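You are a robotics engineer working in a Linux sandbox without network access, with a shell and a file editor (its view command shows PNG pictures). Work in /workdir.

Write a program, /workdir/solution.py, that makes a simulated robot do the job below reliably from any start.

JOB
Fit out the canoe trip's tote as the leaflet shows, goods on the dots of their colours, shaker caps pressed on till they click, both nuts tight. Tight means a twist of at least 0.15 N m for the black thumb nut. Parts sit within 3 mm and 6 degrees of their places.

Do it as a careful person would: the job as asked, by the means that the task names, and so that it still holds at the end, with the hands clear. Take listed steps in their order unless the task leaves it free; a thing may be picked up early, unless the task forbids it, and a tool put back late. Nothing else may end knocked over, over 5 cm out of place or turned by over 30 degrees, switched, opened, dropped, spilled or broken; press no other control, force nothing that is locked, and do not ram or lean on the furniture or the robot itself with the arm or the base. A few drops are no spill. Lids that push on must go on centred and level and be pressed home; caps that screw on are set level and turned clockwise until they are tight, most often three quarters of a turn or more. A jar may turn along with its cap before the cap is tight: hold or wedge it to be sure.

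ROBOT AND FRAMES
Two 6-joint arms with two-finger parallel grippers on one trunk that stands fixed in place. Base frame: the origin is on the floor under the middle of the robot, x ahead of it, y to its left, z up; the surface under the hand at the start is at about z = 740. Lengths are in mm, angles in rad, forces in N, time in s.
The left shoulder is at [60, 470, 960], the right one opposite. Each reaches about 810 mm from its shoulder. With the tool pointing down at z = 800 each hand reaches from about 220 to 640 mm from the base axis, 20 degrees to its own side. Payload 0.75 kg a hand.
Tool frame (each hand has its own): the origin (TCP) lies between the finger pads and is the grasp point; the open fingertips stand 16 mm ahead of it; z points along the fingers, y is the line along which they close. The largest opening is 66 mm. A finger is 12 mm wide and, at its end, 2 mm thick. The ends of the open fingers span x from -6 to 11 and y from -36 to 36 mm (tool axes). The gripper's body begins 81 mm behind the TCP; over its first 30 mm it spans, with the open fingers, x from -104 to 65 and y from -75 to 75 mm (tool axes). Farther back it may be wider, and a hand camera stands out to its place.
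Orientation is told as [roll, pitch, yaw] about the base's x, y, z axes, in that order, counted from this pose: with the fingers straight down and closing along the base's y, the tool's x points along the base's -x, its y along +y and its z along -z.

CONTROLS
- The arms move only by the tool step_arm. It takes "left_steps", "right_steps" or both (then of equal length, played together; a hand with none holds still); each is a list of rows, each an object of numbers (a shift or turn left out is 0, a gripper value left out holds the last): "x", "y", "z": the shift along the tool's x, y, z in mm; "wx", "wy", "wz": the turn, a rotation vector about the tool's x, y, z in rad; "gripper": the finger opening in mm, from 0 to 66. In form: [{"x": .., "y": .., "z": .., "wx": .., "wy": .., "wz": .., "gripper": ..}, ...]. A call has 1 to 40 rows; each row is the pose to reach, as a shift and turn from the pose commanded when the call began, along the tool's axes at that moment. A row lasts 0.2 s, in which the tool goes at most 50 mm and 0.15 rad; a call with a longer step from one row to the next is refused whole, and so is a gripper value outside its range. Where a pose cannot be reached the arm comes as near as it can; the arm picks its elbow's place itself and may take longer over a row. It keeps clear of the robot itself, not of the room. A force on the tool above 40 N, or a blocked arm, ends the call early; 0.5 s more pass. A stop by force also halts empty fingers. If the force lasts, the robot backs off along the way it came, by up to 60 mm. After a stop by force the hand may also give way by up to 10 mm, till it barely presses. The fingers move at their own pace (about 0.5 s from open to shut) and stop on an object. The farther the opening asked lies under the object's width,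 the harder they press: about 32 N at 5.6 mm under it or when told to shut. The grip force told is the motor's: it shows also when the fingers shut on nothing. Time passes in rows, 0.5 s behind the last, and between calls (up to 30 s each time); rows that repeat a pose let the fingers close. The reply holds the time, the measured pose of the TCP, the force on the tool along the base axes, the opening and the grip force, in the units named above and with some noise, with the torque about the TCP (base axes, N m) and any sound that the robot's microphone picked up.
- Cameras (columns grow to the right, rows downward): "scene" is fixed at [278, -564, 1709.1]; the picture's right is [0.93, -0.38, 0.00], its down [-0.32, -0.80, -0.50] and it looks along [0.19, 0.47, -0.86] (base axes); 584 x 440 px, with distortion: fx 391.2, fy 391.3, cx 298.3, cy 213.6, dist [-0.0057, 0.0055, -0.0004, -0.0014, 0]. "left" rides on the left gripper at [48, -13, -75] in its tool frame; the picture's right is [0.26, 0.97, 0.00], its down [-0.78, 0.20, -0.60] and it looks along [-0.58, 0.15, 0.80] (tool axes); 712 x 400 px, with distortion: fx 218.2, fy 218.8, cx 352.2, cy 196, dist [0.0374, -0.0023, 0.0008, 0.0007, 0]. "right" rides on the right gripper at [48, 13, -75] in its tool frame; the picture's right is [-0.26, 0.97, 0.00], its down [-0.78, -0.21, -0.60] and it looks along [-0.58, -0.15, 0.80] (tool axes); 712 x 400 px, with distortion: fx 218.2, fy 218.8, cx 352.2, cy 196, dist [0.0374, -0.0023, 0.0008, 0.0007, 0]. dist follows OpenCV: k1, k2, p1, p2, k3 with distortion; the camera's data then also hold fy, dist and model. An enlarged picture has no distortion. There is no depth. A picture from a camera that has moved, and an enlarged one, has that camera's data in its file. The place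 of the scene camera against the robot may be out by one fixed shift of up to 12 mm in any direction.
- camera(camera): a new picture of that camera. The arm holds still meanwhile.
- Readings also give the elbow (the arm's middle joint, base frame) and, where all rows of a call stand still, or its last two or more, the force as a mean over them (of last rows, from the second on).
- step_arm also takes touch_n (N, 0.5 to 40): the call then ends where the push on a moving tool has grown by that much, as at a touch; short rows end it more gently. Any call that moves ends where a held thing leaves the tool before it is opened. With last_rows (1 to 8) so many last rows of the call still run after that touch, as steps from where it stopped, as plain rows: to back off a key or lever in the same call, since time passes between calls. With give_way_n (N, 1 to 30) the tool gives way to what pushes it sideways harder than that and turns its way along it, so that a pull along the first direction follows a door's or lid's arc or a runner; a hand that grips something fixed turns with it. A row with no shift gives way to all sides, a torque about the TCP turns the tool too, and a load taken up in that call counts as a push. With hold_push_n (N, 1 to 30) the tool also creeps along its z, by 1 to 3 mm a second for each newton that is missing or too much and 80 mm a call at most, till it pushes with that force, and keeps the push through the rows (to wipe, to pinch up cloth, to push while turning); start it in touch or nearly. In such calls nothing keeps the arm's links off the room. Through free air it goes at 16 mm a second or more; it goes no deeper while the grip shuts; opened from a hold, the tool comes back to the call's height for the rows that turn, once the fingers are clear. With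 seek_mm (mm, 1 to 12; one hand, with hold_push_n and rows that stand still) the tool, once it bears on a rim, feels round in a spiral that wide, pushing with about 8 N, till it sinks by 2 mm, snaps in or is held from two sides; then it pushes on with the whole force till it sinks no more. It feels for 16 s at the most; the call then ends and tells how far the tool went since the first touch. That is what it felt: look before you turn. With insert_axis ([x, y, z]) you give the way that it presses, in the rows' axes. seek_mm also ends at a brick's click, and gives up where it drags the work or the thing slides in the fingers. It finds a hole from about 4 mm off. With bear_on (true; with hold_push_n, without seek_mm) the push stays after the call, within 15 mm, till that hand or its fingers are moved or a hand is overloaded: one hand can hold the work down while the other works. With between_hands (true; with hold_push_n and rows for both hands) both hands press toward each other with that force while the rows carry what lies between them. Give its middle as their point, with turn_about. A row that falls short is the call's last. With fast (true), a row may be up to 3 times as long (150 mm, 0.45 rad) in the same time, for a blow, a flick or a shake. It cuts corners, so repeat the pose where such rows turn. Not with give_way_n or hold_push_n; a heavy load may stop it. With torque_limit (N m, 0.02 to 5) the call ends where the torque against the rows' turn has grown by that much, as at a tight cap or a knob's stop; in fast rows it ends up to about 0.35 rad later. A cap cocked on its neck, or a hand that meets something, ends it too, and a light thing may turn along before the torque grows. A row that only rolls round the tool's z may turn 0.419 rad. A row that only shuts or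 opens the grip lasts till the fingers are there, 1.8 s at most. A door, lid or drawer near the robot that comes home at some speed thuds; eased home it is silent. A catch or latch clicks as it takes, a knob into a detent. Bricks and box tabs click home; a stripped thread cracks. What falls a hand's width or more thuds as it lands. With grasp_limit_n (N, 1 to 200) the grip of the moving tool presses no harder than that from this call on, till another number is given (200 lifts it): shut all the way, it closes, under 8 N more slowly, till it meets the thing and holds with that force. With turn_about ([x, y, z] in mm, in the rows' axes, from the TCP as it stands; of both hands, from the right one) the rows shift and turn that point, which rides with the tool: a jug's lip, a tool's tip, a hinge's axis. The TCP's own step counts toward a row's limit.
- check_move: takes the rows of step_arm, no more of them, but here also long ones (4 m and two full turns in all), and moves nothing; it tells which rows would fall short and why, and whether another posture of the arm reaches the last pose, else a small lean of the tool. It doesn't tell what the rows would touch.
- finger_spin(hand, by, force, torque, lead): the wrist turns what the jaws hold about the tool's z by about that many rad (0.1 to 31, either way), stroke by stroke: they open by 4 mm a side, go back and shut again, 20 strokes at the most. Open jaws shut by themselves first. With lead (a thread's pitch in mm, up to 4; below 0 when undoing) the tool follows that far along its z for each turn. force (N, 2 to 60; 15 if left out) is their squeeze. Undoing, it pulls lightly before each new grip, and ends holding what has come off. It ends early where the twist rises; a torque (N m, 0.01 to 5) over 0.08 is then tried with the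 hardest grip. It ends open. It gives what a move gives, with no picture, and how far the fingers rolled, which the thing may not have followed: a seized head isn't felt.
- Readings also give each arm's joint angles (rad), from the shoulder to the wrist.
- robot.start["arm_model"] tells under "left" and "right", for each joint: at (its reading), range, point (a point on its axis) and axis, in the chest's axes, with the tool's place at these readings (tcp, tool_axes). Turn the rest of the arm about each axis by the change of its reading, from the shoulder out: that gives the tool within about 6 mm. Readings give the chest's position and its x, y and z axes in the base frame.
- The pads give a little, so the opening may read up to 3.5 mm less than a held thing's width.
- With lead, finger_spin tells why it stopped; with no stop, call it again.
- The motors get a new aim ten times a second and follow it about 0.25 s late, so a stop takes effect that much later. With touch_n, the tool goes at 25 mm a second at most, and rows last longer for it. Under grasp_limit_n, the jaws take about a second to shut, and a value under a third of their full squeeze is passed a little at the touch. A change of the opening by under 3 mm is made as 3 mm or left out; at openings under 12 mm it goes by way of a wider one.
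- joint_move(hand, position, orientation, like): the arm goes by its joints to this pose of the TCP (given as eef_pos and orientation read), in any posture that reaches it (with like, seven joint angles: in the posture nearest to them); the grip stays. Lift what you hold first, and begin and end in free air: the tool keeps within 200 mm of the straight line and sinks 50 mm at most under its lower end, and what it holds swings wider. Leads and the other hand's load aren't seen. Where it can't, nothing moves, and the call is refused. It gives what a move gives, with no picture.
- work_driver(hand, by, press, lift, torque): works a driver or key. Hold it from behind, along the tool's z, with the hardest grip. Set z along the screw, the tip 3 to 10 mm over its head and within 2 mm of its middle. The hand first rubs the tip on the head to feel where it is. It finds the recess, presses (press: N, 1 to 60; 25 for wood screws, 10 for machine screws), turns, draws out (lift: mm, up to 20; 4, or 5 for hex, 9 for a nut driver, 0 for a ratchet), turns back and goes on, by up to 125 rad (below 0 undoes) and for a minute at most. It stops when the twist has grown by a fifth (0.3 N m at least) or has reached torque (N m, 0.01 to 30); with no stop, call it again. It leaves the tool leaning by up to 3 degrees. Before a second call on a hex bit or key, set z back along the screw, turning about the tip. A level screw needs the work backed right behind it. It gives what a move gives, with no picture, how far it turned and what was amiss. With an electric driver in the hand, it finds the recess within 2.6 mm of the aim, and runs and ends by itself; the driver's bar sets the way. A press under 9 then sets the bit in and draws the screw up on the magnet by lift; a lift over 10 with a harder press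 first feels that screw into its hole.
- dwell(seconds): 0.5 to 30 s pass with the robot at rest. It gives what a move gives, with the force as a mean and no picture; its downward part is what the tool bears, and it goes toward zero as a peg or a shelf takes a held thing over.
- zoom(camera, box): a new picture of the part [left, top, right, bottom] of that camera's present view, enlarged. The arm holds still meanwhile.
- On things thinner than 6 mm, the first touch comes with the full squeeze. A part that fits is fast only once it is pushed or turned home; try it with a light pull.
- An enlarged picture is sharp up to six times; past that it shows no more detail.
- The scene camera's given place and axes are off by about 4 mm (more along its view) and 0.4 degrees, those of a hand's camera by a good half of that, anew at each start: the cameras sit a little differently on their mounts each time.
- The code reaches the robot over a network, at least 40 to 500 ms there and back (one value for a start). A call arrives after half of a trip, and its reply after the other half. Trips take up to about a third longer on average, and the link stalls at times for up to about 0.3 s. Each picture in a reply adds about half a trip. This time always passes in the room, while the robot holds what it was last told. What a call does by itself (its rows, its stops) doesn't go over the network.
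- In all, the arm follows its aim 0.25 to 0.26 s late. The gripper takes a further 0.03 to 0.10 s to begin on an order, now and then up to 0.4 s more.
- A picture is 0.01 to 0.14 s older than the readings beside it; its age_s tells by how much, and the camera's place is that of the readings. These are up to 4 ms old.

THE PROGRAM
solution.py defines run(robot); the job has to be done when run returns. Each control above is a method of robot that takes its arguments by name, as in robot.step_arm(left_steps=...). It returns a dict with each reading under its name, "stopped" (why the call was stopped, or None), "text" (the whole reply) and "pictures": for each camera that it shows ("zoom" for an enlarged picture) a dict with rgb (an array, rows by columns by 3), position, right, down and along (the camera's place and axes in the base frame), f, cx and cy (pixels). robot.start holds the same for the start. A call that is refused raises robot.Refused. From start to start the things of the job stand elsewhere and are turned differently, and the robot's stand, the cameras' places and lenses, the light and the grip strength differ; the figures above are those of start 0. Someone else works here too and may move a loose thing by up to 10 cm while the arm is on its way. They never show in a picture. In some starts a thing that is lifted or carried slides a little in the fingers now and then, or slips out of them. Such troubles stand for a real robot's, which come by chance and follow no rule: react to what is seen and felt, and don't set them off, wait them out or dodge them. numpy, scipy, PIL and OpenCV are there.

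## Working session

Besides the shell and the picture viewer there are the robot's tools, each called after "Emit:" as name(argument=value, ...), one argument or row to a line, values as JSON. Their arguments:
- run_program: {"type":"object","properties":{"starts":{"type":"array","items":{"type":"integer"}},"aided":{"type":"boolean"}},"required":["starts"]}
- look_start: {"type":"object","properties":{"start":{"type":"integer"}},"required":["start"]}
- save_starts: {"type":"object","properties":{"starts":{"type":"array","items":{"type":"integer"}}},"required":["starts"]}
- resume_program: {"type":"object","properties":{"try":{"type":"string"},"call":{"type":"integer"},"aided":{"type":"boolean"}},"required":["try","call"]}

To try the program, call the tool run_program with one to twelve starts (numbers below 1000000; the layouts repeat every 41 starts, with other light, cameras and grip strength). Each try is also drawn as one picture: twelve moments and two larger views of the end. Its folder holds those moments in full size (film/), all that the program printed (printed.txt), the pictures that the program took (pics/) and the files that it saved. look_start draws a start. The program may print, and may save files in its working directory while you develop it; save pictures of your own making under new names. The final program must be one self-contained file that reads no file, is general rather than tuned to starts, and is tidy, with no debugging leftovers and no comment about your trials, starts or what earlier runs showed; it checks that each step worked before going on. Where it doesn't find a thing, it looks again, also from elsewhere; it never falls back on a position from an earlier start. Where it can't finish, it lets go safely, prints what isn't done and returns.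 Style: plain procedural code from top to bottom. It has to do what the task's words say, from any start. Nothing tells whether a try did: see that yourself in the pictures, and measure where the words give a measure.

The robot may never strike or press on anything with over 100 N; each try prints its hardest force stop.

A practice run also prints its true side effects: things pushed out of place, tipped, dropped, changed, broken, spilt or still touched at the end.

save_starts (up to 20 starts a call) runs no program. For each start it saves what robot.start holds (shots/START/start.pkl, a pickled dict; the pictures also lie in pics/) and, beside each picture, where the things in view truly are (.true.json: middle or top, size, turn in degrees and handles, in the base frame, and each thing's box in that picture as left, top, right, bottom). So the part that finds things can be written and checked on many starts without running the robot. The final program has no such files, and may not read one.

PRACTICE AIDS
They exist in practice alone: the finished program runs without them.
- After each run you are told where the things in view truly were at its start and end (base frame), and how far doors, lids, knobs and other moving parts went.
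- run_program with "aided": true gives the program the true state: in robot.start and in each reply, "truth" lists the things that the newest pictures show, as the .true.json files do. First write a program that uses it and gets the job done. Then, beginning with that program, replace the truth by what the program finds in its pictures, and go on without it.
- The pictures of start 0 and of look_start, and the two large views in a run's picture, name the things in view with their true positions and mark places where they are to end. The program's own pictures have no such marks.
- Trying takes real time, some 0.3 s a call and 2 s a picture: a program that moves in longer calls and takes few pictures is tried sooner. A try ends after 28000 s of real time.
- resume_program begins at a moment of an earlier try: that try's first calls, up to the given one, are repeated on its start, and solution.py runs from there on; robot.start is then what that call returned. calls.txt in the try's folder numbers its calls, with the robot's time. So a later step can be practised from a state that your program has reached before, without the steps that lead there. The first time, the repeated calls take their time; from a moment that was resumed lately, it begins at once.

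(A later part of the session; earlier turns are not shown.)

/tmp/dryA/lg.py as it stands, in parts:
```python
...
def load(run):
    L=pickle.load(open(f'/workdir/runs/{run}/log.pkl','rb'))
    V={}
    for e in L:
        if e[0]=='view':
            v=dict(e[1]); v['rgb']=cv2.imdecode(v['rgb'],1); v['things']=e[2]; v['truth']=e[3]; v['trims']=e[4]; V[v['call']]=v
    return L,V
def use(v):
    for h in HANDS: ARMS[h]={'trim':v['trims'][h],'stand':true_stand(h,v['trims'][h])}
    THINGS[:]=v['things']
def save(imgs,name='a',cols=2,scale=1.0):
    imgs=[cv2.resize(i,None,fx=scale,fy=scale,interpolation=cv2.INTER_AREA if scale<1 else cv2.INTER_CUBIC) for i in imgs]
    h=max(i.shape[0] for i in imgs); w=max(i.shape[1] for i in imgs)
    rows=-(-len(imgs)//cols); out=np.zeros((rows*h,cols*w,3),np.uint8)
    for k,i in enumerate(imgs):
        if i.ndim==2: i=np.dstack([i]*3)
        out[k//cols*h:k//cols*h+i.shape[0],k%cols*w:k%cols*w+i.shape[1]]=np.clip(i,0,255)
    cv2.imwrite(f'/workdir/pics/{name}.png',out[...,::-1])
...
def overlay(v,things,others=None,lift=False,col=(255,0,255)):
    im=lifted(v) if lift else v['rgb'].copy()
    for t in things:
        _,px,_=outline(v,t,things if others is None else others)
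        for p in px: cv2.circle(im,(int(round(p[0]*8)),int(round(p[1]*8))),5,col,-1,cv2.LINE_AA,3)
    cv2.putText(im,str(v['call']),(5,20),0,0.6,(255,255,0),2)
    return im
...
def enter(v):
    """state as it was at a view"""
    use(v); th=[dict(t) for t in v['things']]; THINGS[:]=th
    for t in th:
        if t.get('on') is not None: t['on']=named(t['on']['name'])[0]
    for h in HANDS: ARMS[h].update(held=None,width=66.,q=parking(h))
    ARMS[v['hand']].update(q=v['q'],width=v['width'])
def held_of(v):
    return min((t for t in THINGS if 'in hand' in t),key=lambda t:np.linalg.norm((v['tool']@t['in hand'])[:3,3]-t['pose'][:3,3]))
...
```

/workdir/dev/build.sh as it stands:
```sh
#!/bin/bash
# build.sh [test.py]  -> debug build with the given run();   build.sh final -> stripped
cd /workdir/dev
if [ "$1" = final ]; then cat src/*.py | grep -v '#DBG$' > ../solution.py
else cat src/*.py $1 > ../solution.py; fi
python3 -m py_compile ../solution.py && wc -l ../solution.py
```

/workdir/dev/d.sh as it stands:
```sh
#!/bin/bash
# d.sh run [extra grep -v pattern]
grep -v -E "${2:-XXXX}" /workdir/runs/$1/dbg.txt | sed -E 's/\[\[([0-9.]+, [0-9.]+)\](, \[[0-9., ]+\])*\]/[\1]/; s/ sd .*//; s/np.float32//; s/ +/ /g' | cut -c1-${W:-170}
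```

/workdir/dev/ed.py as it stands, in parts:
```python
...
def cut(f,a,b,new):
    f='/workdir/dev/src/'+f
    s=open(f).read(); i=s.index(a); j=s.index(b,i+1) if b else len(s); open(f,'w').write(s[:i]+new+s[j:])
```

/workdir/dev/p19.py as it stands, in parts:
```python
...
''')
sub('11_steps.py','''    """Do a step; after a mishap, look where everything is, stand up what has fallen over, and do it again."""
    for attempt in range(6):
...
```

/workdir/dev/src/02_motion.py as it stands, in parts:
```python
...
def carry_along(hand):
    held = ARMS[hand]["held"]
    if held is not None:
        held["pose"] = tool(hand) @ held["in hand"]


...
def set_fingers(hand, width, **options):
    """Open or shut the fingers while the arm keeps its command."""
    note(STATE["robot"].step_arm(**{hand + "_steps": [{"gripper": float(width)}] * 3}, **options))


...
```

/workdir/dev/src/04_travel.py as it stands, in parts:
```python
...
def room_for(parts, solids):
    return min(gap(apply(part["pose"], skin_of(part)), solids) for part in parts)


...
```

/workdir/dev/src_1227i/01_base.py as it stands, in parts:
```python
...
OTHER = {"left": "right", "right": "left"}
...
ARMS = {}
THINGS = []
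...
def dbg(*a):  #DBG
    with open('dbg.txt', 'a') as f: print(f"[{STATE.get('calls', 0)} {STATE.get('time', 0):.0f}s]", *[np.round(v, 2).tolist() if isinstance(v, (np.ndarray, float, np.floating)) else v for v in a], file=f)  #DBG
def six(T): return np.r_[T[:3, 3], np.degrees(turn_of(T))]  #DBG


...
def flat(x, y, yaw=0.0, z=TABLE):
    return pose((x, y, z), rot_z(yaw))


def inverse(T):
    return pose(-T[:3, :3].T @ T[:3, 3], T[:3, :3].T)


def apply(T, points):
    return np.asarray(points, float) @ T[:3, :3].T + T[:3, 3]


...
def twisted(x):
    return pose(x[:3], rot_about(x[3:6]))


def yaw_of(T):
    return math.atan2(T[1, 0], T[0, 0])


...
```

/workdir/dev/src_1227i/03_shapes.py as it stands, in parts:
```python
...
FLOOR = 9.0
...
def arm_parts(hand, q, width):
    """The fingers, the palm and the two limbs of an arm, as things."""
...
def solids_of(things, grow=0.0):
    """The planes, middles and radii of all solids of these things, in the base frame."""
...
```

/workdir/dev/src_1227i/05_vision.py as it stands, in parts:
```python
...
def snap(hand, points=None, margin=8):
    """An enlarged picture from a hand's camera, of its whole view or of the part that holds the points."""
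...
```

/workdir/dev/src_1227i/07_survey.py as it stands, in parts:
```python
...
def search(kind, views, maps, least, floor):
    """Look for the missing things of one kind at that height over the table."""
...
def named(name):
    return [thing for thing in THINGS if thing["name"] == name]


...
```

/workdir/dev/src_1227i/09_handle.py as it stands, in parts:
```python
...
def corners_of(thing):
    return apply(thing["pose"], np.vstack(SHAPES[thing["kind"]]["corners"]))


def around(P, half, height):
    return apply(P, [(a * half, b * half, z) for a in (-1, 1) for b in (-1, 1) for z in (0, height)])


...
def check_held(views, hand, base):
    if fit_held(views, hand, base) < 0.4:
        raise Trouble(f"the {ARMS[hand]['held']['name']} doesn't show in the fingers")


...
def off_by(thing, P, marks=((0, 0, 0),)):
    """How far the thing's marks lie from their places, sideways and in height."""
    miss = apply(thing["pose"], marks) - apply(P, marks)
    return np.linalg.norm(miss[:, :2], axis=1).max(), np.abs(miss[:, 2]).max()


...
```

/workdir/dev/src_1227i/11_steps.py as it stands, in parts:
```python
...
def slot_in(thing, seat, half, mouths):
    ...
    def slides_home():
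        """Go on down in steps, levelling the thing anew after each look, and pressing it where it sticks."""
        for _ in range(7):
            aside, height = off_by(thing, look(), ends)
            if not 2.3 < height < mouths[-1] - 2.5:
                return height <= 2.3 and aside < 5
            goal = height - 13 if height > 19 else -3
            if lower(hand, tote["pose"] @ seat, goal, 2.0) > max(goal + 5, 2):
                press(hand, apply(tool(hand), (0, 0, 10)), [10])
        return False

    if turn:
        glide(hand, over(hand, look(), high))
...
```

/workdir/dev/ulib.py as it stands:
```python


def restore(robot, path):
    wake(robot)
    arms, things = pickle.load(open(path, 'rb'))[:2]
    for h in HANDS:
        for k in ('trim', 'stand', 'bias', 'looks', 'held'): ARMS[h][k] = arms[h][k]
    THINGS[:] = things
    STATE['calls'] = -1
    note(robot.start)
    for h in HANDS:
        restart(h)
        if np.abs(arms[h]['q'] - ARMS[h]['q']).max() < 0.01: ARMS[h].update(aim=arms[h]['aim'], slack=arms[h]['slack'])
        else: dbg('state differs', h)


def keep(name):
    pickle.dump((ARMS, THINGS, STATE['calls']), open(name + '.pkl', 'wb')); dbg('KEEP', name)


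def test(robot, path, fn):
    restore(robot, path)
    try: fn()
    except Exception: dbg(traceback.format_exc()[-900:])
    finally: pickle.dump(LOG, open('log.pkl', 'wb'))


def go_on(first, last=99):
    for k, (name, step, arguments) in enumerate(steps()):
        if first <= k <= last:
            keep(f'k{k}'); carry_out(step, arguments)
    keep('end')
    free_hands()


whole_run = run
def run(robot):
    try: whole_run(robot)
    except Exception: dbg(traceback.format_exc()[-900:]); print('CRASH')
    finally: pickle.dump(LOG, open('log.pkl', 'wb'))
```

View /workdir/pics/a.png

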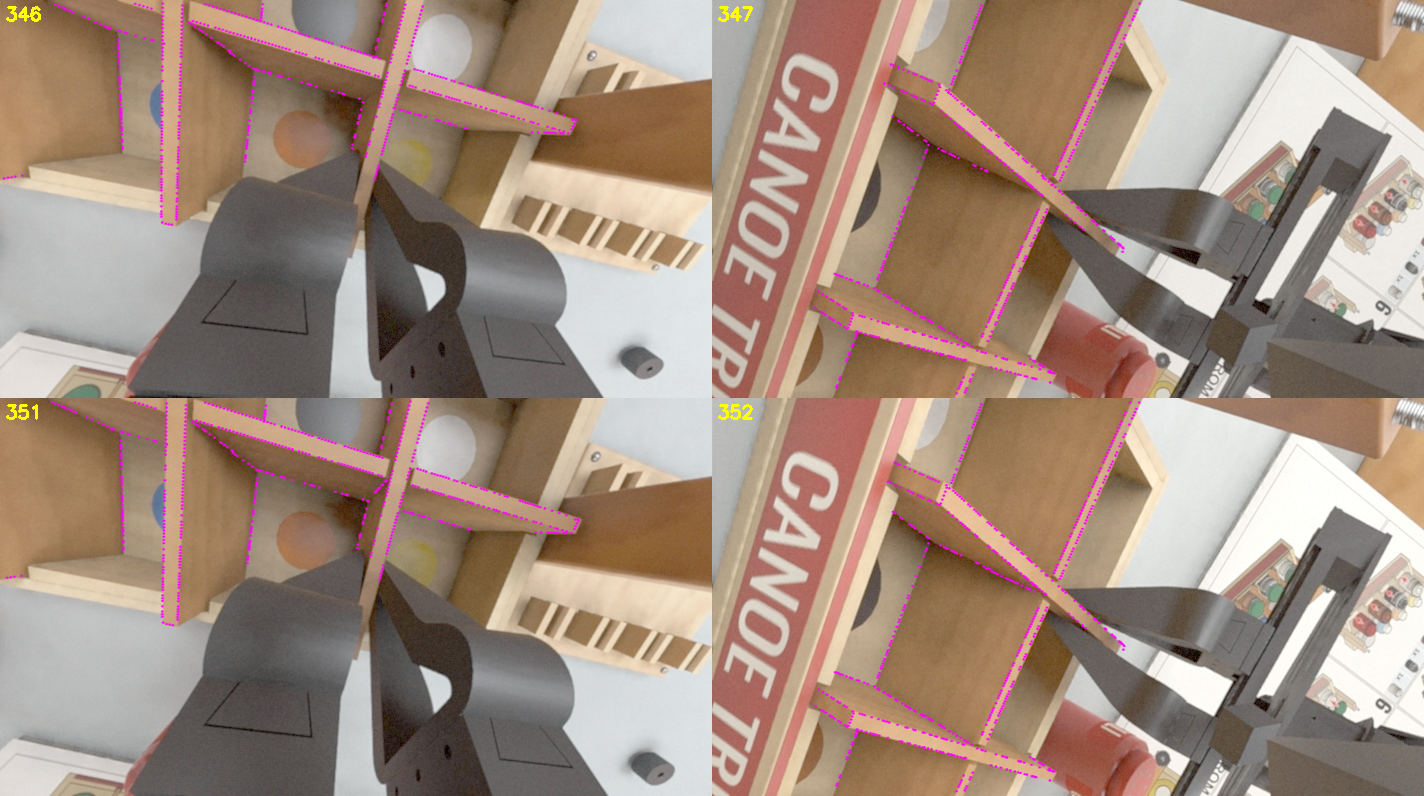

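```bash
cd /workdir/dev; sed -n 1,175p src/03_shapes.py
```

```text
# ---------------------------------------------------------------- shapes
# A shape holds convex solids (as planes), points on its sharp edges with their directions, and barrels:
# round parts (one end, its radius, the other end, its radius) whose outline depends on the view.

PLANES = 20
FLOOR = 9.0
WALL = 52.0
POST = 150.0
STUD = 176.0
STUD_X = 146.5
PITCH = 66.0
DOT_RADIUS = 16.75
RACK_ROWS = (0.0, 40.0, 80.0, 120.0)
GOODS = {
    "oil flask": ("flask", -1.5, 0.5, (0.09, 0.08, -0.56)),
    "syrup flask": ("flask", -0.5, 0.5, (0.01, -0.41, -0.69)),
    "soap flask": ("flask", 0.5, 0.5, (-0.90, -0.32, 0.37)),
    "match tin": ("tin", 1.5, 0.5, (-0.28, -0.10, 0.23)),
    "salt shaker": ("shaker", -1.5, -0.5, (0.32, 0.49, 0.74)),
    "pepper shaker": ("shaker", -0.5, -0.5, (-0.87, -0.71, -0.40)),
    "cinnamon shaker": ("shaker", 0.5, -0.5, (-0.23, -0.51, -0.54)),
    "chili shaker": ("shaker", 1.5, -0.5, (-0.01, -0.83, -0.67)),
}
DOTS = np.array([(column * PITCH, row * PITCH, FLOOR) for _, column, row, _ in GOODS.values()])
DOT_TINTS = np.array([tint for *_, tint in GOODS.values()])


def hull(corners):
    corners = np.asarray(corners, float)
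    planes = ConvexHull(corners).equations
    planes = planes[np.unique(np.round(planes * (200, 200, 200, 5)), axis=0, return_index=True)[1]]
    assert len(planes) <= PLANES, len(planes)  #DBG
    middle = (corners.min(0) + corners.max(0)) / 2
    return np.resize(planes, (PLANES, 4)), middle, np.linalg.norm(corners - middle, axis=1).max(), corners


def block(xs, ys, zs):
    return hull([(x, y, z) for x in xs for y in ys for z in zs])


def drum(x, y, z0, r0, z1, r1):
    turns = np.arange(16) * math.pi / 8
    return hull([(x + r * math.cos(a), y + r * math.sin(a), z) for z, r in ((z0, r0), (z1, r1)) for a in turns])


def edge(*corners):
    rows = []
    for a, b in zip(np.array(corners, float), np.array(corners[1:], float)):
        length = np.linalg.norm(b - a)
        count = max(1, round(length))
        rows += [np.concatenate([a + (b - a) * (i + 0.5) / count, (b - a) / length]) for i in range(count)]
    return np.array(rows)


def ring(x, y, z, radius):
    a = np.linspace(0, 2 * math.pi, max(12, round(2 * math.pi * radius)), endpoint=False)
    return np.column_stack([x + radius * np.cos(a), y + radius * np.sin(a), 0 * a + z, -np.sin(a), np.cos(a), 0 * a])


def shape(solids, edges=(), barrels=()):
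    planes, middles, radii, corners = zip(*solids)
    return {"planes": np.array(planes), "middles": np.array(middles), "radii": np.array(radii), "corners": corners,
            "barrels": list(barrels), "edges": np.vstack(list(edges) + [np.zeros((0, 6))])}


def tote_shape():
    solids = [block((-139.5, 139.5), (-73.5, 73.5), (0, FLOOR))]
    edges = [ring(x, y, z + 0.2, DOT_RADIUS) for x, y, z in DOTS] + [edge((-129.5, -68.5, WALL), (129.5, -68.5, WALL))]
    barrels = []
    for s in (-1, 1):
        solids += [block((-139.5, 139.5), (63.5 * s, 73.5 * s), (0, WALL)),
                   block((129.5 * s, 139.5 * s), (-73.5, 73.5), (0, WALL)),
                   hull([(s * STUD_X + u * a, v * b, z) for u in (-1, 1) for v in (-1, 1)
                         for a, b in ((7, 11.8), (5.8, 13)) for z in (4, POST)]),
                   drum(s * STUD_X, 0, POST, 3, STUD, 3)]
        barrels += [((s * STUD_X, 0, POST + 2), 2.9, (s * STUD_X, 0, STUD - 2), 2.9)]
        barrels += [((s * STUD_X + u, v, WALL + 10), 2, (s * STUD_X + u, v, POST - 4), 2)
                    for u in (-5, 5) for v in (-11, 11)]
        edges += [edge((-139, 73.5 * s, WALL), (139, 73.5 * s, WALL))]
        for x in (-PITCH, 0, PITCH):
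            for u in (-1, 1):
                edges += [edge((x + 4.3 * u, 63.5 * s, WALL), (x + 4.3 * u, 68.5 * s, WALL)),
                          edge((x + 2.9 * u, 63.5 * s, FLOOR + 10), (x + 2.9 * u, 63.5 * s, WALL - 4))]
        for a, b in ((-129.5, -70.3), (-61.7, -4.3), (4.3, 61.7), (70.3, 129.5)):
            edges += [edge((a, 63.5 * s, WALL), (b, 63.5 * s, WALL))]
        for v in (-1, 1):
            edges += [edge((129.5 * s, 63.5 * v, WALL), (129.5 * s, 4.3 * v, WALL), (134.5 * s, 4.3 * v, WALL)),
                      edge((139.5 * s, 73 * v, WALL), (139.5 * s, 15 * v, WALL)),
                      edge((129.5 * s, 2.9 * v, FLOOR + 10), (129.5 * s, 2.9 * v, WALL - 4))]
    return shape(solids, edges, barrels)


def turned_shape(profile, rings):
    """A round thing, from the (height, radius) corners of its profile and those that show as rings."""
    parts = [(z0, r0, z1, r1) for (z0, r0), (z1, r1) in zip(profile, profile[1:]) if z1 > z0]
    return shape([drum(0, 0, *part) for part in parts], [ring(0, 0, z, r) for z, r in rings],
                 [((0, 0, z0), r0, (0, 0, z1), r1) for z0, r0, z1, r1 in parts if z1 - z0 > 8])


def divider_shape(half, slots, mouth):
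    """A divider whose slots open toward its top (mouth 1) or its foot (mouth -1)."""
    open_z, root_z, shut_z = 30 + 29.8 * mouth, 30 - 0.5 * mouth, 30 - 29.8 * mouth
    ends = [-half] + [x + d for x in slots for d in (-2.9, 2.9)] + [half]
    solids = [block((-half, half), (-2.5, 2.5), (shut_z, root_z))]
    solids += [block(span, (-2.5, 2.5), (shut_z, open_z)) for span in zip(ends[::2], ends[1::2])]
    edges = [edge((x, -2.5, 59.8), (x, 2.5, 59.8)) for x in (-half, half)]
    for y in (-2.5, 2.5):
        edges += [edge((-half + 2, y, shut_z), (half - 2, y, shut_z))]
        edges += [edge((a + 2, y, open_z), (b - 2, y, open_z)) for a, b in zip(ends[::2], ends[1::2])]
        edges += [edge((x, y, 2), (x, y, 59.8)) for x in (-half, half)]
        edges += [edge((x, y, root_z), (x, y, open_z - 2 * mouth)) for x in ends[1:-1]]
    return shape(solids, edges)


def bar_shape():
    solids = [hull([(x, s * y, 8 + t * z)
                    for x in (-136, 136) for s in (-1, 1) for t in (-1, 1) for y, z in ((11.7, 4.7), (8.7, 7.7))])]
    barrels = [((-130, y, z), 4.7, (130, y, z), 4.7) for y in (-7, 7) for z in (5, 11)]
    edges = []
    for x in (-STUD_X, STUD_X):
        solids.append(drum(x, 0, 0, 13, 16, 13))
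        barrels.append(((x, 0, 0), 12.9, (x, 0, 16), 12.9))
        edges += [ring(x, 0, 0, 12.9), ring(x, 0, 16, 12.9)] + [ring(x, 0, 16, 3.67)] * 2
    return shape(solids, edges, barrels)


def finger_shape(s):
    rows = ((16.5, -2, 8.5, 0, 2), (-35, -21, 23, 4.5, 24.5), (-50, -27, 30, 6.5, 27), (-81, -25, 25, 7.5, 28))
    return shape([hull([(x, s * y, z) for z, x0, x1, y0, y1 in rows for x in (x0, x1) for y in (y0, y1)])])


def palm_shape(s):
    return shape([block((-18, 18), (-75, 75), (-96, -80)), block((38, 65), (-26 * s, 0), (-90, -66)),
                  block((-110, -55), (-21, 21), (-137, -96)), block((-55, 60), (-21, 21), (-130, -96)),
                  drum(0, 0, -230, 45, -130, 45)])


SIDE_WALL = block((-700, 700), (-800, -698), (0, 800))
SHAPES = {
    "table": shape([block((0, 690), (-650, 650), (-40, 0)), SIDE_WALL],
                   [edge((350, 650, 0), (0, 650, 0), (0, -650, 0), (350, -650, 0))]),
    "leaflet": shape([hull([(x, y, z) for y in (-212, 212) for x, z in ((0, 0), (152, 263), (200, 0))])],
                     [edge((0, -212, 0), (0, 212, 0)), edge((48.5, -202, 84), (48.5, 202, 84))]),
    "tote": tote_shape(),
    "long divider": divider_shape(133.8, (-PITCH, 0, PITCH), 1),
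    "short divider": divider_shape(67.9, (0,), -1),
    "rack": shape([block((-76, 76), (-24, 144), (0, 8))]
                  + [block((28 * s, 52 * s), (y + 3.3 * t, y + 8.3 * t), (0, 22))
                     for s in (-1, 1) for t in (-1, 1) for y in RACK_ROWS]),
    "bar": bar_shape(),
    "shaker": turned_shape([(0, 23.9), (73.8, 23.9), (73.8, 18), (84, 18)],
                           [(0, 23.9), (73.8, 23.9), (73.8, 18), (84, 18)]),
    "capped shaker": turned_shape([(0, 23.9), (85, 23.9), (85, 22.9), (89, 22.9)],
                                  [(0, 23.9), (74.4, 23.9), (89, 22.9)]),
    "flask": turned_shape([(0, 24.3), (87.8, 24.3), (99.8, 14), (112.7, 14), (113.7, 13)],
                          [(0, 24.3), (87.8, 24.3), (99.8, 14), (113.7, 13)]),
    "tin": turned_shape([(0, 23.3), (84, 23.3), (84, 23.5), (93.5, 23.5), (95, 22)], [(0, 23.3), (84, 23.5), (95, 22)]),
    "cap": turned_shape([(0, 23.8), (10, 23.8), (10, 22.9), (14, 22.9)], [(0, 23.8), (0, 20.0), (14, 22.9)]),
    "nut": turned_shape([(2.4, 13.7), (14.4, 13.6)],
                        [(0, 3.7), (0, 7.8), (2.4, 13.7), (14.4, 13.5), (14.4, 3.37), (14.4, 3.37)]),
    "finger+": finger_shape(1),
    "finger-": finger_shape(-1),
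    "left palm": palm_shape(1),
    "right palm": palm_shape(-1),
    "base": shape([block((-300, 168), (-585, 585), (700, 830))]
                  + [drum(x, y, 830, 100, 960, 100) for x, y, _ in SHOULDER.values()]),
    "limb": shape([drum(0, 0, -40, 45, FOREARM, 35)]),
}


def fingers(T, width):
    return [{"kind": "finger+", "pose": T @ pose((0, width / 2, 0))},
            {"kind": "finger-", "pose": T @ pose((0, -width / 2, 0))}]
```

```bash
cd /workdir/dev; cat > q82.py <<'E'
from lg import *
run=sys.argv[1]
L,V=load(run)
for c in map(int,sys.argv[2].split(',')):
    v=V[c]; enter(v); t=held_of(v); h=v['hand']; tote=named('tote')[0]
    parts=arm_parts(h,v['q'],v['width'])
    print(c,h,'grip',np.round(six(inverse(t['pose'])@v['tool']),1),'in tote',np.round(six(inverse(tote['pose'])@t['pose']),1))
    for o in THINGS:
        if o is not t:
            r=[round(room_for([p],solids_of([o])),1) for p in parts]
            if min(r)<12: print('    ',o['name'],r)
E
python3 q82.py 068_start307 302,346,351,504,519,745
```

```text
302 left grip [  42.     1.4   46.7   -0.2 -163.8    0.5] in tote [-65.1  -1.7  12.4  -0.3   0.1  89.5]
     tote [10.6, 10.9, 30.0, 30.0, 30.0]
346 left grip [ 4.320e+01  1.300e+00  4.570e+01 -1.000e-01 -1.595e+02  5.000e-01] in tote [-65.1  -1.   12.3   0.5  -0.7  90. ]
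     tote [9.5, 9.7, 30.0, 30.0, 30.0]
351 left grip [  43.4    1.4   45.6   -0.3 -159.4    1. ] in tote [-65.7  -2.1  13.8   0.1   0.3  90.1]
     tote [10.0, 10.2, 30.0, 30.0, 30.0]
504 left grip [ 3.930e+01  1.100e+00  5.020e+01  1.000e-01 -1.751e+02  5.000e-01] in tote [-66.3  -1.5  13.2  -0.3   0.3  89.6]
519 left grip [  40.3    1.2   49.4   -0.7 -173.     0.9] in tote [-65.6  -0.4  11.6   0.2  -0.7  89.7]
745 left grip [  37.2    0.9   51.9   -0.2 -174.2    0.8] in tote [-66.2   0.3   9.5  -0.1  -0.3  89.7]
```

```bash
cd /workdir/runs; python3 - <<'E'
import glob,re
tot=0
for f in sorted(glob.glob('0[4-6]*/dbg.txt')):
    seq=[];out=[];name=''
    for l in open(f):
        m=re.search(r'\[(\d+) .*? at \(np.float64\(([\d.e-]+)\), np.float64\(([\d.e-]+)\)',l)
        if ' plan ' in l:
            if sum(2.3<h<9 for _,h in seq)>=2: out.append((name,seq[0][0],[round(h,1) for _,h in seq if h<9]))
            seq=[];name=' '.join(l.split()[3:6]); tot+=('divider' in name or 'bar' in name)
        if m: seq.append((m[1],float(m[3])))
    if out: print(f[:-8],out)
print(tot)
E
grep -h "TROUBLE" 06[0-8]*/dbg.txt | sed -E 's/^\[[0-9]+ [0-9]+s\] TROUBLE //; s/(oil|syrup|soap) flask|match tin|(salt|pepper|chili|cinnamon) shaker/GOOD/; s/left|right/H/; s/ \[.*//' | sort | uniq -c | sort -rn | head -30
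```

```text
057_start175 [('bar left 0.64', '819', [7.5, 3.0, 4.8, 0.5])]
060_start209 [('bar left 0.02', '667', [8.8, 3.0, 8.5, 2.8, 6.6, 2.7, 6.0, 2.5])]
061_start222 [('short divider left', '239', [6.0, 6.1, 7.8, 5.5, 5.8, 5.4])]
061_start226 [('bar left 0.05', '859', [6.2, 3.8])]
062_start233 [('bar left 0.01', '594', [6.6, 2.3, 1.8])]
068_start307 [('short divider left', '227', [4.3, 4.7, 4.8, 4.9, 5.1, 5.7, 4.5, 3.9, 4.9, 6.0, 4.6, 5.6]), ('short divider left', '466', [4.7, 4.4, 3.8, 3.8, 4.9, 4.1, 4.3, 4.2, 4.9, 4.1, 4.3, 4.9, 4.1, 5.7, 4.7, 5.5])]
068_start309 [('bar left 0.01', '817', [8.9, 2.7, 2.6, 2.7, 2.6, 2.6, 2.5, 2.5, 2.6, 2.4, 2.4, 2.3, 8.6, 2.5, 2.3, 2.3, 2.4, 2.3])]
068_start311 [('bar left 0.6', '636', [7.7, 3.6, 1.6])]
582
     25 the H hand was stopped on its way
     14 the H hand was stopped on its way up
     11 the GOOD isn't where it was
     10 the cap isn't where it was
      9 the H hand finds no clear way
      7 no hand can reach the GOOD
      6 not to be found: cap
      5 row 20 steps farther than a row can; nothing moved
      4 the bar isn't where it was
      4 the H hand can't reach along its line
      4 the GOOD doesn't go down
      3 the short divider doesn't go in
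      3 the GOOD isn't in the fingers
      2 the long divider doesn't go in
      2 row 21 steps farther than a row can; nothing moved
      1 the tote isn't where it was
      1 the short divider doesn't show in the fingers
      1 the cap isn't in the fingers
      1 the bar isn't in the fingers
      1 the bar doesn't go in
      1 the H hand was stopped on its way down
      1 the H hand can't draw back
      1 the GOOD doesn't show in the tote
      1 test
      1 row 12 steps farther than a row can; nothing moved
      1 row 11 steps farther than a row can; nothing moved
      1 row 1 steps farther than a row can; nothing moved
```

```bash
cd /workdir/dev; cat > u73.py <<'E'


def go():
    hand, tote = 'left', named('tote')[0]
    thing = ARMS[hand]['held']
    seat = inverse(tote['pose']) @ thing['pose']
    seat = flat(-66, 0, round(yaw_of(seat) / (math.pi / 2)) * math.pi / 2, FLOOR)
    ends = [(-67.9, 0, 0), (67.9, 0, 0)]
    thing['in hand'] = inverse(twisted(np.r_[40.3, 1.2, 49.4, np.radians([-0.7, -173., 0.9])])); carry_along(hand)
    marks = apply(tote['pose'] @ seat, [(x, 0, z) for x in np.linspace(-78, 78, 5) for z in (0, 70)])
    def look():
        check_held([snap(hand, np.vstack([around(tote["pose"] @ seat, 70, 60), around(tote["pose"], 70, 60), corners_of(thing)])), snap(OTHER[hand], marks, 25)], hand, tote)
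        dbg('    at', six(inverse(tote['pose'] @ seat) @ thing['pose']))
    look()
    set_fingers(hand, 13)
    look()
    look()
def run(robot): test(robot, '/workdir/runs/068_start307/trouble653.pkl', go)
E
./build.sh "ulib.py u73.py"
```

```text
2896 ../solution.py
```

Emit:
resume_program(
  try="068_start307",
  call=520,
)

```text
start 307: the program ran to its end; ended at 829 s after 7 calls; force stops 0; side effects: none; picture: runs/070_start307/film.png
truly, at the start (base frame, mm): plywood tote middle [420.0, 73.0, 828.0], turned -88.0 degrees; long divider middle [420.0, 270.0, 778.0], turned 0.0 degrees; short divider middle [420.0, 310.0, 778.0], turned 0.0 degrees; short divider middle [420.0, 350.0, 778.0], turned 0.0 degrees; short divider middle [420.0, 390.0, 778.0], turned 0.0 degrees; salt shaker middle [630.0, -284.0, 782.0], turned 86.0 degrees; pepper shaker middle [381.0, -360.0, 782.0], turned -157.0 degrees; cinnamon shaker middle [549.0, -366.0, 782.0], turned 65.0 degrees; chili shaker middle [561.0, 88.0, 782.0], turned 5.0 degrees; oil flask middle [687.0, -182.0, 797.0], turned 7.0 degrees; syrup flask middle [562.0, -93.0, 797.0], turned -15.0 degrees; soap flask middle [549.0, -227.0, 797.0], turned -63.0 degrees; match tin middle [372.0, -214.0, 787.0], turned -17.0 degrees; carrying bar middle [273.0, 37.0, 748.0], turned -99.0 degrees; shaker cap middle [451.0, -240.0, 747.0], turned 103.0 degrees; shaker cap middle [295.0, -419.0, 747.0], turned 77.0 degrees
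truly, at the end (base frame, mm): plywood tote middle [421.0, 73.0, 828.0], turned -89.0 degrees; long divider middle [422.0, 73.0, 779.0], turned -89.0 degrees; short divider middle [423.0, 7.0, 779.0], turned 1.0 degrees; short divider middle [421.0, 73.0, 779.0], turned 1.0 degrees; short divider middle [421.0, 138.0, 779.0], turned 1.0 degrees; salt shaker middle [630.0, -284.0, 782.0], turned 86.0 degrees; pepper shaker middle [381.0, -360.0, 782.0], turned -157.0 degrees; cinnamon shaker middle [549.0, -366.0, 782.0], turned 65.0 degrees; chili shaker middle [561.0, 88.0, 782.0], turned 5.0 degrees; oil flask middle [687.0, -182.0, 797.0], turned 7.0 degrees; syrup flask middle [562.0, -93.0, 797.0], turned -15.0 degrees; soap flask middle [549.0, -227.0, 797.0], turned -63.0 degrees; match tin middle [372.0, -214.0, 787.0], turned -17.0 degrees; carrying bar middle [273.0, 37.0, 748.0], turned -99.0 degrees; shaker cap middle [451.0, -240.0, 747.0], turned 103.0 degrees; shaker cap middle [295.0, -419.0, 747.0], turned 77.0 degrees
```

```bash
cd /workdir/dev; cut -c1-190 ../runs/070_start307/dbg.txt | head -20;  ./d.sh 068_start309 "grep -vE 'xxx'" | awk -F'[][ ]' '$2>=835 && $2<=875' | grep -E " at |lower|press|held" | head -20 | cut -c1-170
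```

```text
[0 827s] state differs left
[2 827s]     held short divider [0.91, 254.0] 0.8 slid [0.21, 0.04, 0.09, -0.28, -0.35, -0.16] base [-1.05, 0.08, -0.28, -0.03, 0.39, 0.28]
[2 827s]     at [-0.47, -0.3, 2.48, -0.07, -0.85, -0.05]
[5 828s]     held short divider [0.89, 323.0] 0.8 slid [2.8, 0.88, -0.33, -0.86, 0.57, -0.04] base [0.37, -0.07, -0.2, -0.02, 0.34, -0.1]
[5 828s]     at [-1.24, -0.48, 3.18, 0.4, -0.87, -0.1]
[7 828s]     held short divider [0.9, 323.0] 0.79 slid [0.12, 0.15, 0.35, -0.08, 0.15, -0.08] base [0.07, 0.04, -0.2, -0.01, 0.35, 0.01]
[7 828s]     at [-1.43, -0.39, 3.04, 0.47, -0.74, -0.05]
[836 1748s] held bar [0.88, 532.0] 0.82 slid [0.08, 0.02, 0.1, -0.14, 0.62, -0.05] base [0.31, -0.11, -0.05, -0.24, 0.19, -0.06]
[836 1748s] at (np.float64(1.172561876476785), np.float64(2.73050436640483))
[837 1750s] lower -3 [0.42, -0.61, 1.52, 0.35, -0.22, -0.16] [3.2, -5.7, 2.6]
[839 1750s] held bar [0.89, 526.0] 0.83 slid [-0.16, 0.01, 0.08, -0.13, 0.69, -0.03] base [0.02, 0.2, 0.14, -0.19, 0.14, 0.06]
[839 1750s] at (np.float64(1.1916895972689918), np.float64(2.614244885104881))
[840 1753s] lower -3 [0.6, -0.46, 1.27, 0.19, -0.23, -0.24] [1.2, -5.3, 2.8]
[842 1753s] held bar [0.9, 525.0] 0.83 slid [0.18, 0.01, -0.1, -0.09, 0.69, -0.03] base [-0.13, 0.17, 0.23, -0.17, 0.12, 0.01]
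[842 1753s] at (np.float64(1.0964045611135629), np.float64(2.5626453339884847))
[843 1756s] lower -3 [0.49, -0.3, 1.27, 0.47, -0.09, -0.22] [3.0, -5.3, 2.7]
[846 1757s] held bar [0.89, 641.0] 0.81 slid [-1.29, 0.04, 0.45, -0.25, 0.46, 0.11] base [-0.06, -0.02, 0.39, -0.01, 0.0, -0.08]
[846 1757s] at (np.float64(1.7943836537901978), np.float64(41.20123614254976))
[852 1771s] lower 19.0 [0.62, 0.27, 18.96, -0.05, -0.11, -0.3] [0.8, -1.0, 1.2]
[854 1771s] held bar [0.89, 592.0] 0.83 slid [0.96, -0.03, -0.0, -0.28, -0.12, 0.08] base [0.11, 0.39, 0.25, -0.07, 0.09, 0.06]
[854 1771s] at (np.float64(1.4939394441452443), np.float64(18.05284821692601))
[855 1776s] lower -3 [0.22, -0.71, 1.27, -0.04, -0.3, -0.11] [-1.6, 3.7, 6.2]
[857 1776s] held bar [0.91, 514.0] 0.82 slid [0.46, -0.02, -0.43, -0.08, 0.56, -0.02] base [0.21, -0.41, 0.18, -0.12, 0.15, 0.06]
[857 1776s] at (np.float64(1.5772524564031536), np.float64(2.5245033399133945))
[858 1778s] lower -3 [-0.43, -0.94, 1.76, -0.18, 0.16, -0.12] [-1.2, 0.7, 4.8]
[860 1778s] held bar [0.91, 514.0] 0.83 slid [-0.16, 0.02, 0.13, -0.1, 0.25, -0.0] base [-0.02, 0.15, 0.3, -0.12, 0.13, 0.0]
[860 1778s] at (np.float64(1.285720148127402), np.float64(2.4539838344237523))
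```

```bash
cd /workdir/dev; cat > q83.py <<'E'
from lg import *
L,V=load('070_start307'); ims=[]
for c in (6,7):
    v=V[c]; use(v); print(c,v['hand'],np.round(six(v['tool']),1),[ (t['name'],np.round(six(t['pose']),1).tolist()) for t in v['things'] if 'divider' in t['name'] or t['name']=='tote'])
    ims.append(overlay(v,[t for t in v['things'] if 'divider' in t['name'] or t['name']=='tote'],v['things'],lift=True))
save(ims,cols=1,scale=1.6)
E
python3 q83.py; grep -n -A62 "^def fit(" src/05_vision.py
```

```text
6 left [ 4.653e+02  1.375e+02  8.016e+02 -1.000e-01 -1.737e+02  2.100e+00] [('tote', [424.2, 71.5, 740.1, -0.3, 0.3, -89.4]), ('long divider', [424.3, 71.5, 749.1, -0.3, 0.3, -89.4]), ('short divider', [425.0, 5.5, 749.1, -0.0, 0.3, 0.6]), ('short divider', [424.3, 71.5, 749.1, -0.0, 0.3, 0.6]), ('short divider', [422.5, 137.0, 752.3, 0.4, -0.5, 0.5])]
7 right [288.9  80.6 919.7  43.8 124.7  41.6] [('tote', [424.2, 71.5, 740.1, -0.3, 0.3, -89.4]), ('long divider', [424.3, 71.5, 749.1, -0.3, 0.3, -89.4]), ('short divider', [425.0, 5.5, 749.1, -0.0, 0.3, 0.6]), ('short divider', [424.3, 71.5, 749.1, -0.0, 0.3, 0.6]), ('short divider', [422.5, 137.0, 752.3, 0.4, -0.5, 0.5])]
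177:def fit(views, things, free, reach=12):
178-    """Change the free poses so that the things' edges lie on those in the pictures.
179-
180-    Returns for each thing the share of its visible edge points that found an edge and their number, and leaves
181-    in each free entry how sure its pose now is (spread, in mm and rad) and what the pictures told of it (weight).
182-    """
183-    rng = np.random.default_rng(1)
184-    state = np.zeros(6 * len(free))
185-    for width, doubt in ((reach, 1.0), (4, 0.5), (2, 0.2), (1, 0.0)):
186-        first = doubt == 1.0
187-        profiles, slopes, owners = gather(views, things, free, reach if first else 2 * width + 1, doubt)
188-        if len(profiles) < 6:
189-            for entry in free:
190-                entry.update(spread=entry["sigma"], weight=np.zeros((6, 6)))
191-            return [(0.0, 0)] * len(things)
192-        strength, places = edge_peaks(profiles)
193-        change = best_guess(strength, slopes, state, rng) if first else np.zeros(len(state))
194-        for _ in range(4):
195-            off = places - (slopes @ change)[:, None]
196-            merit = strength / (1 + (off / (2.0 if first else max(0.7, 0.6 * width))) ** 2) ** 2
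197-            best = np.arange(len(merit)), merit.argmax(1)
198-            weights = merit[best]
199-            told = slopes.T @ (slopes * weights[:, None])
200-            change = np.linalg.solve(told + np.eye(len(state)), slopes.T @ (weights * places[best]) - state)
201-        state += change
202-        for k, entry in enumerate(free):
203-            move = entry["about"] @ twisted(state[6 * k:6 * k + 6] * entry["sigma"]) @ inverse(entry["about"])
204-            put(entry["item"], move @ entry["first"])
205-    spread = np.sqrt(np.diag(np.linalg.inv(told + np.eye(len(state)))))
206-    for k, entry in enumerate(free):
207-        part = slice(6 * k, 6 * k + 6)
208-        entry.update(spread=spread[part] * entry["sigma"],
209-                     weight=told[part, part] / np.outer(entry["sigma"], entry["sigma"]))
210-    found = np.where(np.abs(off[best]) < 1.3, strength[best], 0)
211-    return [(found[owners == i].mean() if (owners == i).any() else 0.0, int((owners == i).sum()))
212-            for i in range(len(things))]
213-
214-
215-def overall(shares):
216-    """The share of all the edge points of several things that found an edge."""
217-    shares = np.reshape(shares, (-1, 2))
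218-    return shares[:, 0] @ shares[:, 1] / (shares[:, 1].sum() + 5)
219-
220-
221-def plan_view(view, z, corner, size, cell):
222-    """The picture laid onto the level plane at height z, and where in it that plane is in sight of the camera."""
223-    x, y = np.meshgrid(corner[0] + cell * np.arange(size[0]), corner[1] + cell * np.arange(size[1]))
224-    pixels = project(view, np.dstack([x, y, 0 * x + z]))
225-    if "clear" not in view:
226-        u, v = np.meshgrid(np.arange(0, view["size"][0] + 4, 4.0), np.arange(0, view["size"][1] + 4, 4.0))
227-        rays = np.column_stack([(u.ravel() - view["cx"]) / view["f"], (v.ravel() - view["cy"]) / view["f"],
228-                                np.ones(u.size)])
229-        view["clear"] = (~covered(view, apply(view["pose"], 130 * rays))).reshape(u.shape).astype(np.float32)
230-    seen = (sampled(view["clear"], pixels / 4, 0) > 0.99) & in_frame(view, pixels, 1)
231-    return sampled(toned(view), pixels), seen
232-
233-
```

View /workdir/pics/a.png

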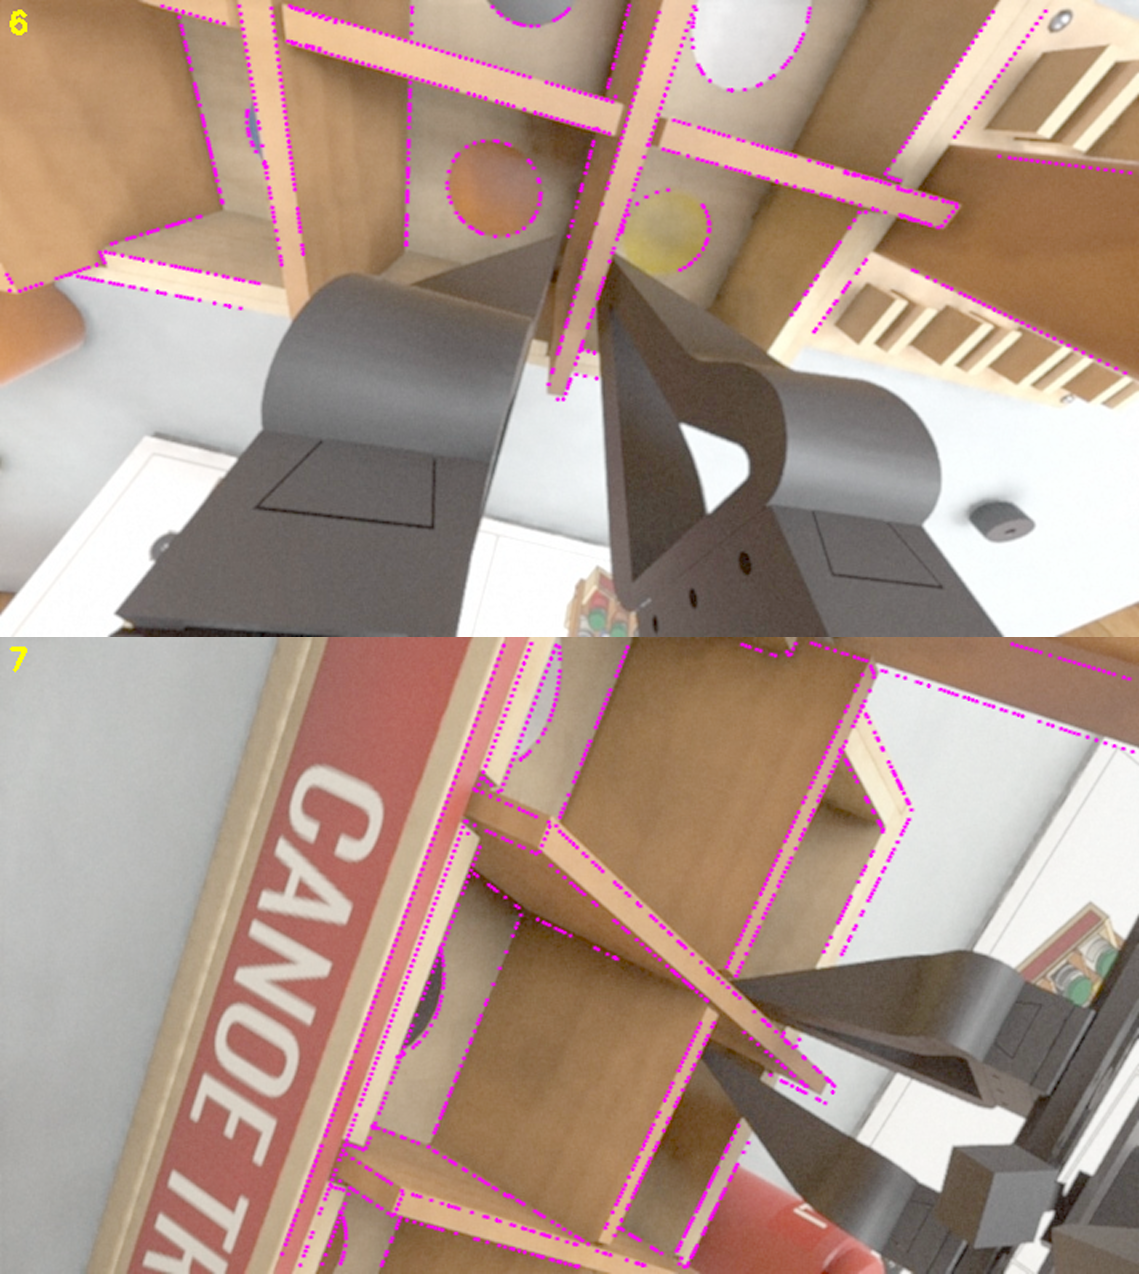

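```bash
cd /workdir/dev; cat > p23.py <<'E'
from ed import *
cut('11_steps.py','''        """Go on down in steps''','''            goal = height - 13''','''        """Go on down in steps, levelling the thing anew after each look, and pressing it where it sticks.

        The pictures tell its height to a few millimetres only, so more is allowed after each push against the seat.
        """
        allowed = 2.3
        for _ in range(8):
            aside, height = off_by(thing, look(), ends)
            if not allowed < height < mouths[-1] - 2.5:
                return height <= allowed and aside < 5
            allowed = min(allowed + 0.8 * (height < 7), 4.7)
''')
E
python3 p23.py; sed -n 25,42p src/11_steps.py; c=$(grep "doesn't go down" ../runs/068_start302/dbg.txt | head -1 | sed -E 's/^\[([0-9]+).*/\1/'); ./d.sh 068_start302 "grep -vE 'xxx'" | awk -F'[][ ]' -v c=$c '$2>=c-22 && $2<=c+12' | head -30 | cut -c1-170; echo; ./r.sh 068_start309 | head -20 | cut -c1-200
```

```text
    def slides_home():
        """Go on down in steps, levelling the thing anew after each look, and pressing it where it sticks.

        The pictures tell its height to a few millimetres only, so more is allowed after each push against the seat.
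        """
        allowed = 2.3
        for _ in range(8):
            aside, height = off_by(thing, look(), ends)
            if not allowed < height < mouths[-1] - 2.5:
                return height <= allowed and aside < 5
            allowed = min(allowed + 0.8 * (height < 7), 4.7)
            goal = height - 13 if height > 19 else -3
            if lower(hand, tote["pose"] @ seat, goal, 2.0) > max(goal + 5, 2):
                press(hand, apply(tool(hand), (0, 0, 10)), [10])
        return False

    if turn:
[562 1156s] settle right 4 0.43 [-1.32]
[563 1158s] lower -1 [0.07, 1.79, 1.43, -0.09, 0.04, -0.07] [-1.8, -5.1, 0.8]
[564 1160s] press 14 [-1.5, 0.47, -1.36] [3.5, 6.9, 15.7]
[565 1161s] !! right ['heard: snap']
[565 1161s] press 18 [-1.62, -0.38, -2.0] [4.4, 8.7, 20.0]
[575 1184s] settle right 9 0.92 [-1.6]
[576 1185s] lower -2.5 [-1.46, 0.42, 0.64, 0.01, 0.5, -0.15] [1.1, 3.4, 0.3]
[578 1190s] settle right 2 0.52 [-0.37]
[579 1191s] lower -2.5 [-1.4, -0.43, 1.36, -0.25, 0.62, -0.29] [1.2, 2.3, -0.6]
[580 1193s] settle right 1 0.27 [0.1]
[581 1195s] lower -2.5 [-4.05, -1.2, 6.85, -0.34, 1.03, -0.25] [-0.1, -0.5, 0.0]
[581 1195s] TROUBLE the salt shaker doesn't go down ['carry_out', 'put_cap', 'stand']
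[581 1195s] KEEP trouble580
[582 1195s] held salt shaker [0.8, 138.0] 0.0 slid [-0.24, 0.0, 0.48, -0.0, 1.28, -0.0] base [-0.24, 0.0, 0.48, -0.0, 1.28, -0.0]
[584 1201s] held salt shaker [0.85, 135.0] 0.0 slid [0.74, 0.58, -1.66, -0.05, -1.9, -0.01] base [0.74, 0.58, -1.66, -0.05, -1.9, -0.01]
[586 1206s] settle right 2 0.59 [-0.12]
[587 1208s] lower -3 [-3.94, -1.44, 2.35, -0.05, 0.9, 0.37] [2.2, 2.5, 4.9]

[90 164s] aside bar left 0.33 [-23.5, 0.0, 19.5, 0.0, 180.0, 0.0] [414.86, 447.89, 740.0, 0.0, 0.0, -0.83]
[105 229s] aside match tin right 0.49 [-2.7, 0.0, 75.75, 0.0, 156.0, 0.0] [506.92, -103.49, 740.0, 0.0, 0.0, 39.17]
[421 911s] TROUBLE the chili shaker isn't where it was ['put_good', 'fetch', 'take', 'grasp', 'look_before_grasp', 'fit_standing']
[475 1005s] !! right ['stopped in row 5 (right hand): the held thing left the tool; the commanded pose is now the measured one']
[475 1005s] TROUBLE the right hand was stopped on its way up ['put_good', 'fetch', 'take', 'lift']
[523 1084s] closely chili shaker 0.6399999856948853 293 [472.71, -311.46, 739.66, 0.17, -0.24, -39.74]
[523 1084s] closely chili shaker 0.8700000047683716 175 [472.41, -311.54, 813.63, 169.04, -61.1, 0.2]
[523 1084s] pick up chili shaker right [0.75, -1.3, 14.0, 0.0, -0.0, 120.0] 47.8 [473.82, -311.09, 799.63, 31.65, -177.18, 0.44]
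[525 1089s] askew fit [0.78, 0.75, 0.68] [-0.37, 0.54, -0.24, 0.35, 0.05, -0.0]
[532 1100s] hand over right chili shaker [0.86, -1.08, 15.74, -0.25, 0.32, 119.77] [1.5, 0.0, 70.0, 0.0, 180.0, 0.0] [0.66, 0.41, 1.36, 1.32, 0.77, -0.48]
[536 1116s] askew fit [0.23, 0.19, 0.15] [-0.04, -0.79, 8.89, 0.5, -3.47, 0.01]
[536 1116s] TROUBLE the chili shaker isn't where it was ['set_right', 'put_back', 'bring_round', 'hand_over', 'grasp', 'look_before_grasp']
[537 1116s] hand over right chili shaker [1.04, -1.33, 15.55, -0.13, 0.16, 119.77] [1.5, 0.0, 70.0, 0.0, 180.0, 0.0] [0.66, 0.41, 1.36, 1.32, 0.77, -0.48]
[542 1135s] askew fit [0.26, 0.22, 0.17] [-0.03, -0.88, 9.0, 0.73, -3.31, -0.01]
[542 1135s] TROUBLE the chili shaker isn't where it was ['free_hands', 'put_back', 'bring_round', 'hand_over', 'grasp', 'look_before_grasp']
[593 1253s] closely chili shaker 0.7799999713897705 201 [437.95, 66.82, 762.38, 87.21, 57.02, -85.67]
[593 1253s] pick up chili shaker left [-9.82, 1.73, 22.34, 6.28, 71.81, -8.65] 47.8 [430.51, 45.51, 771.8, 146.22, 98.69, -30.46]
[595 1261s] askew fit [0.72, 0.69, 0.63] [-2.57, -0.22, 0.81, -0.05, -0.01, -0.0]
[603 1274s] hand over left chili shaker [-10.26, 1.88, 21.72, 6.44, 72.44, -8.73] [0.75, 1.3, 70.0, -90.0, 155.88, 0.0] [0.83, 0.3, 1.37, -0.03, 0.72, -0.49]
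[607 1285s] askew fit [0.71, 0.61, 0.55] [0.22, -0.7, -0.06, 0.43, -0.73, -0.0]
```

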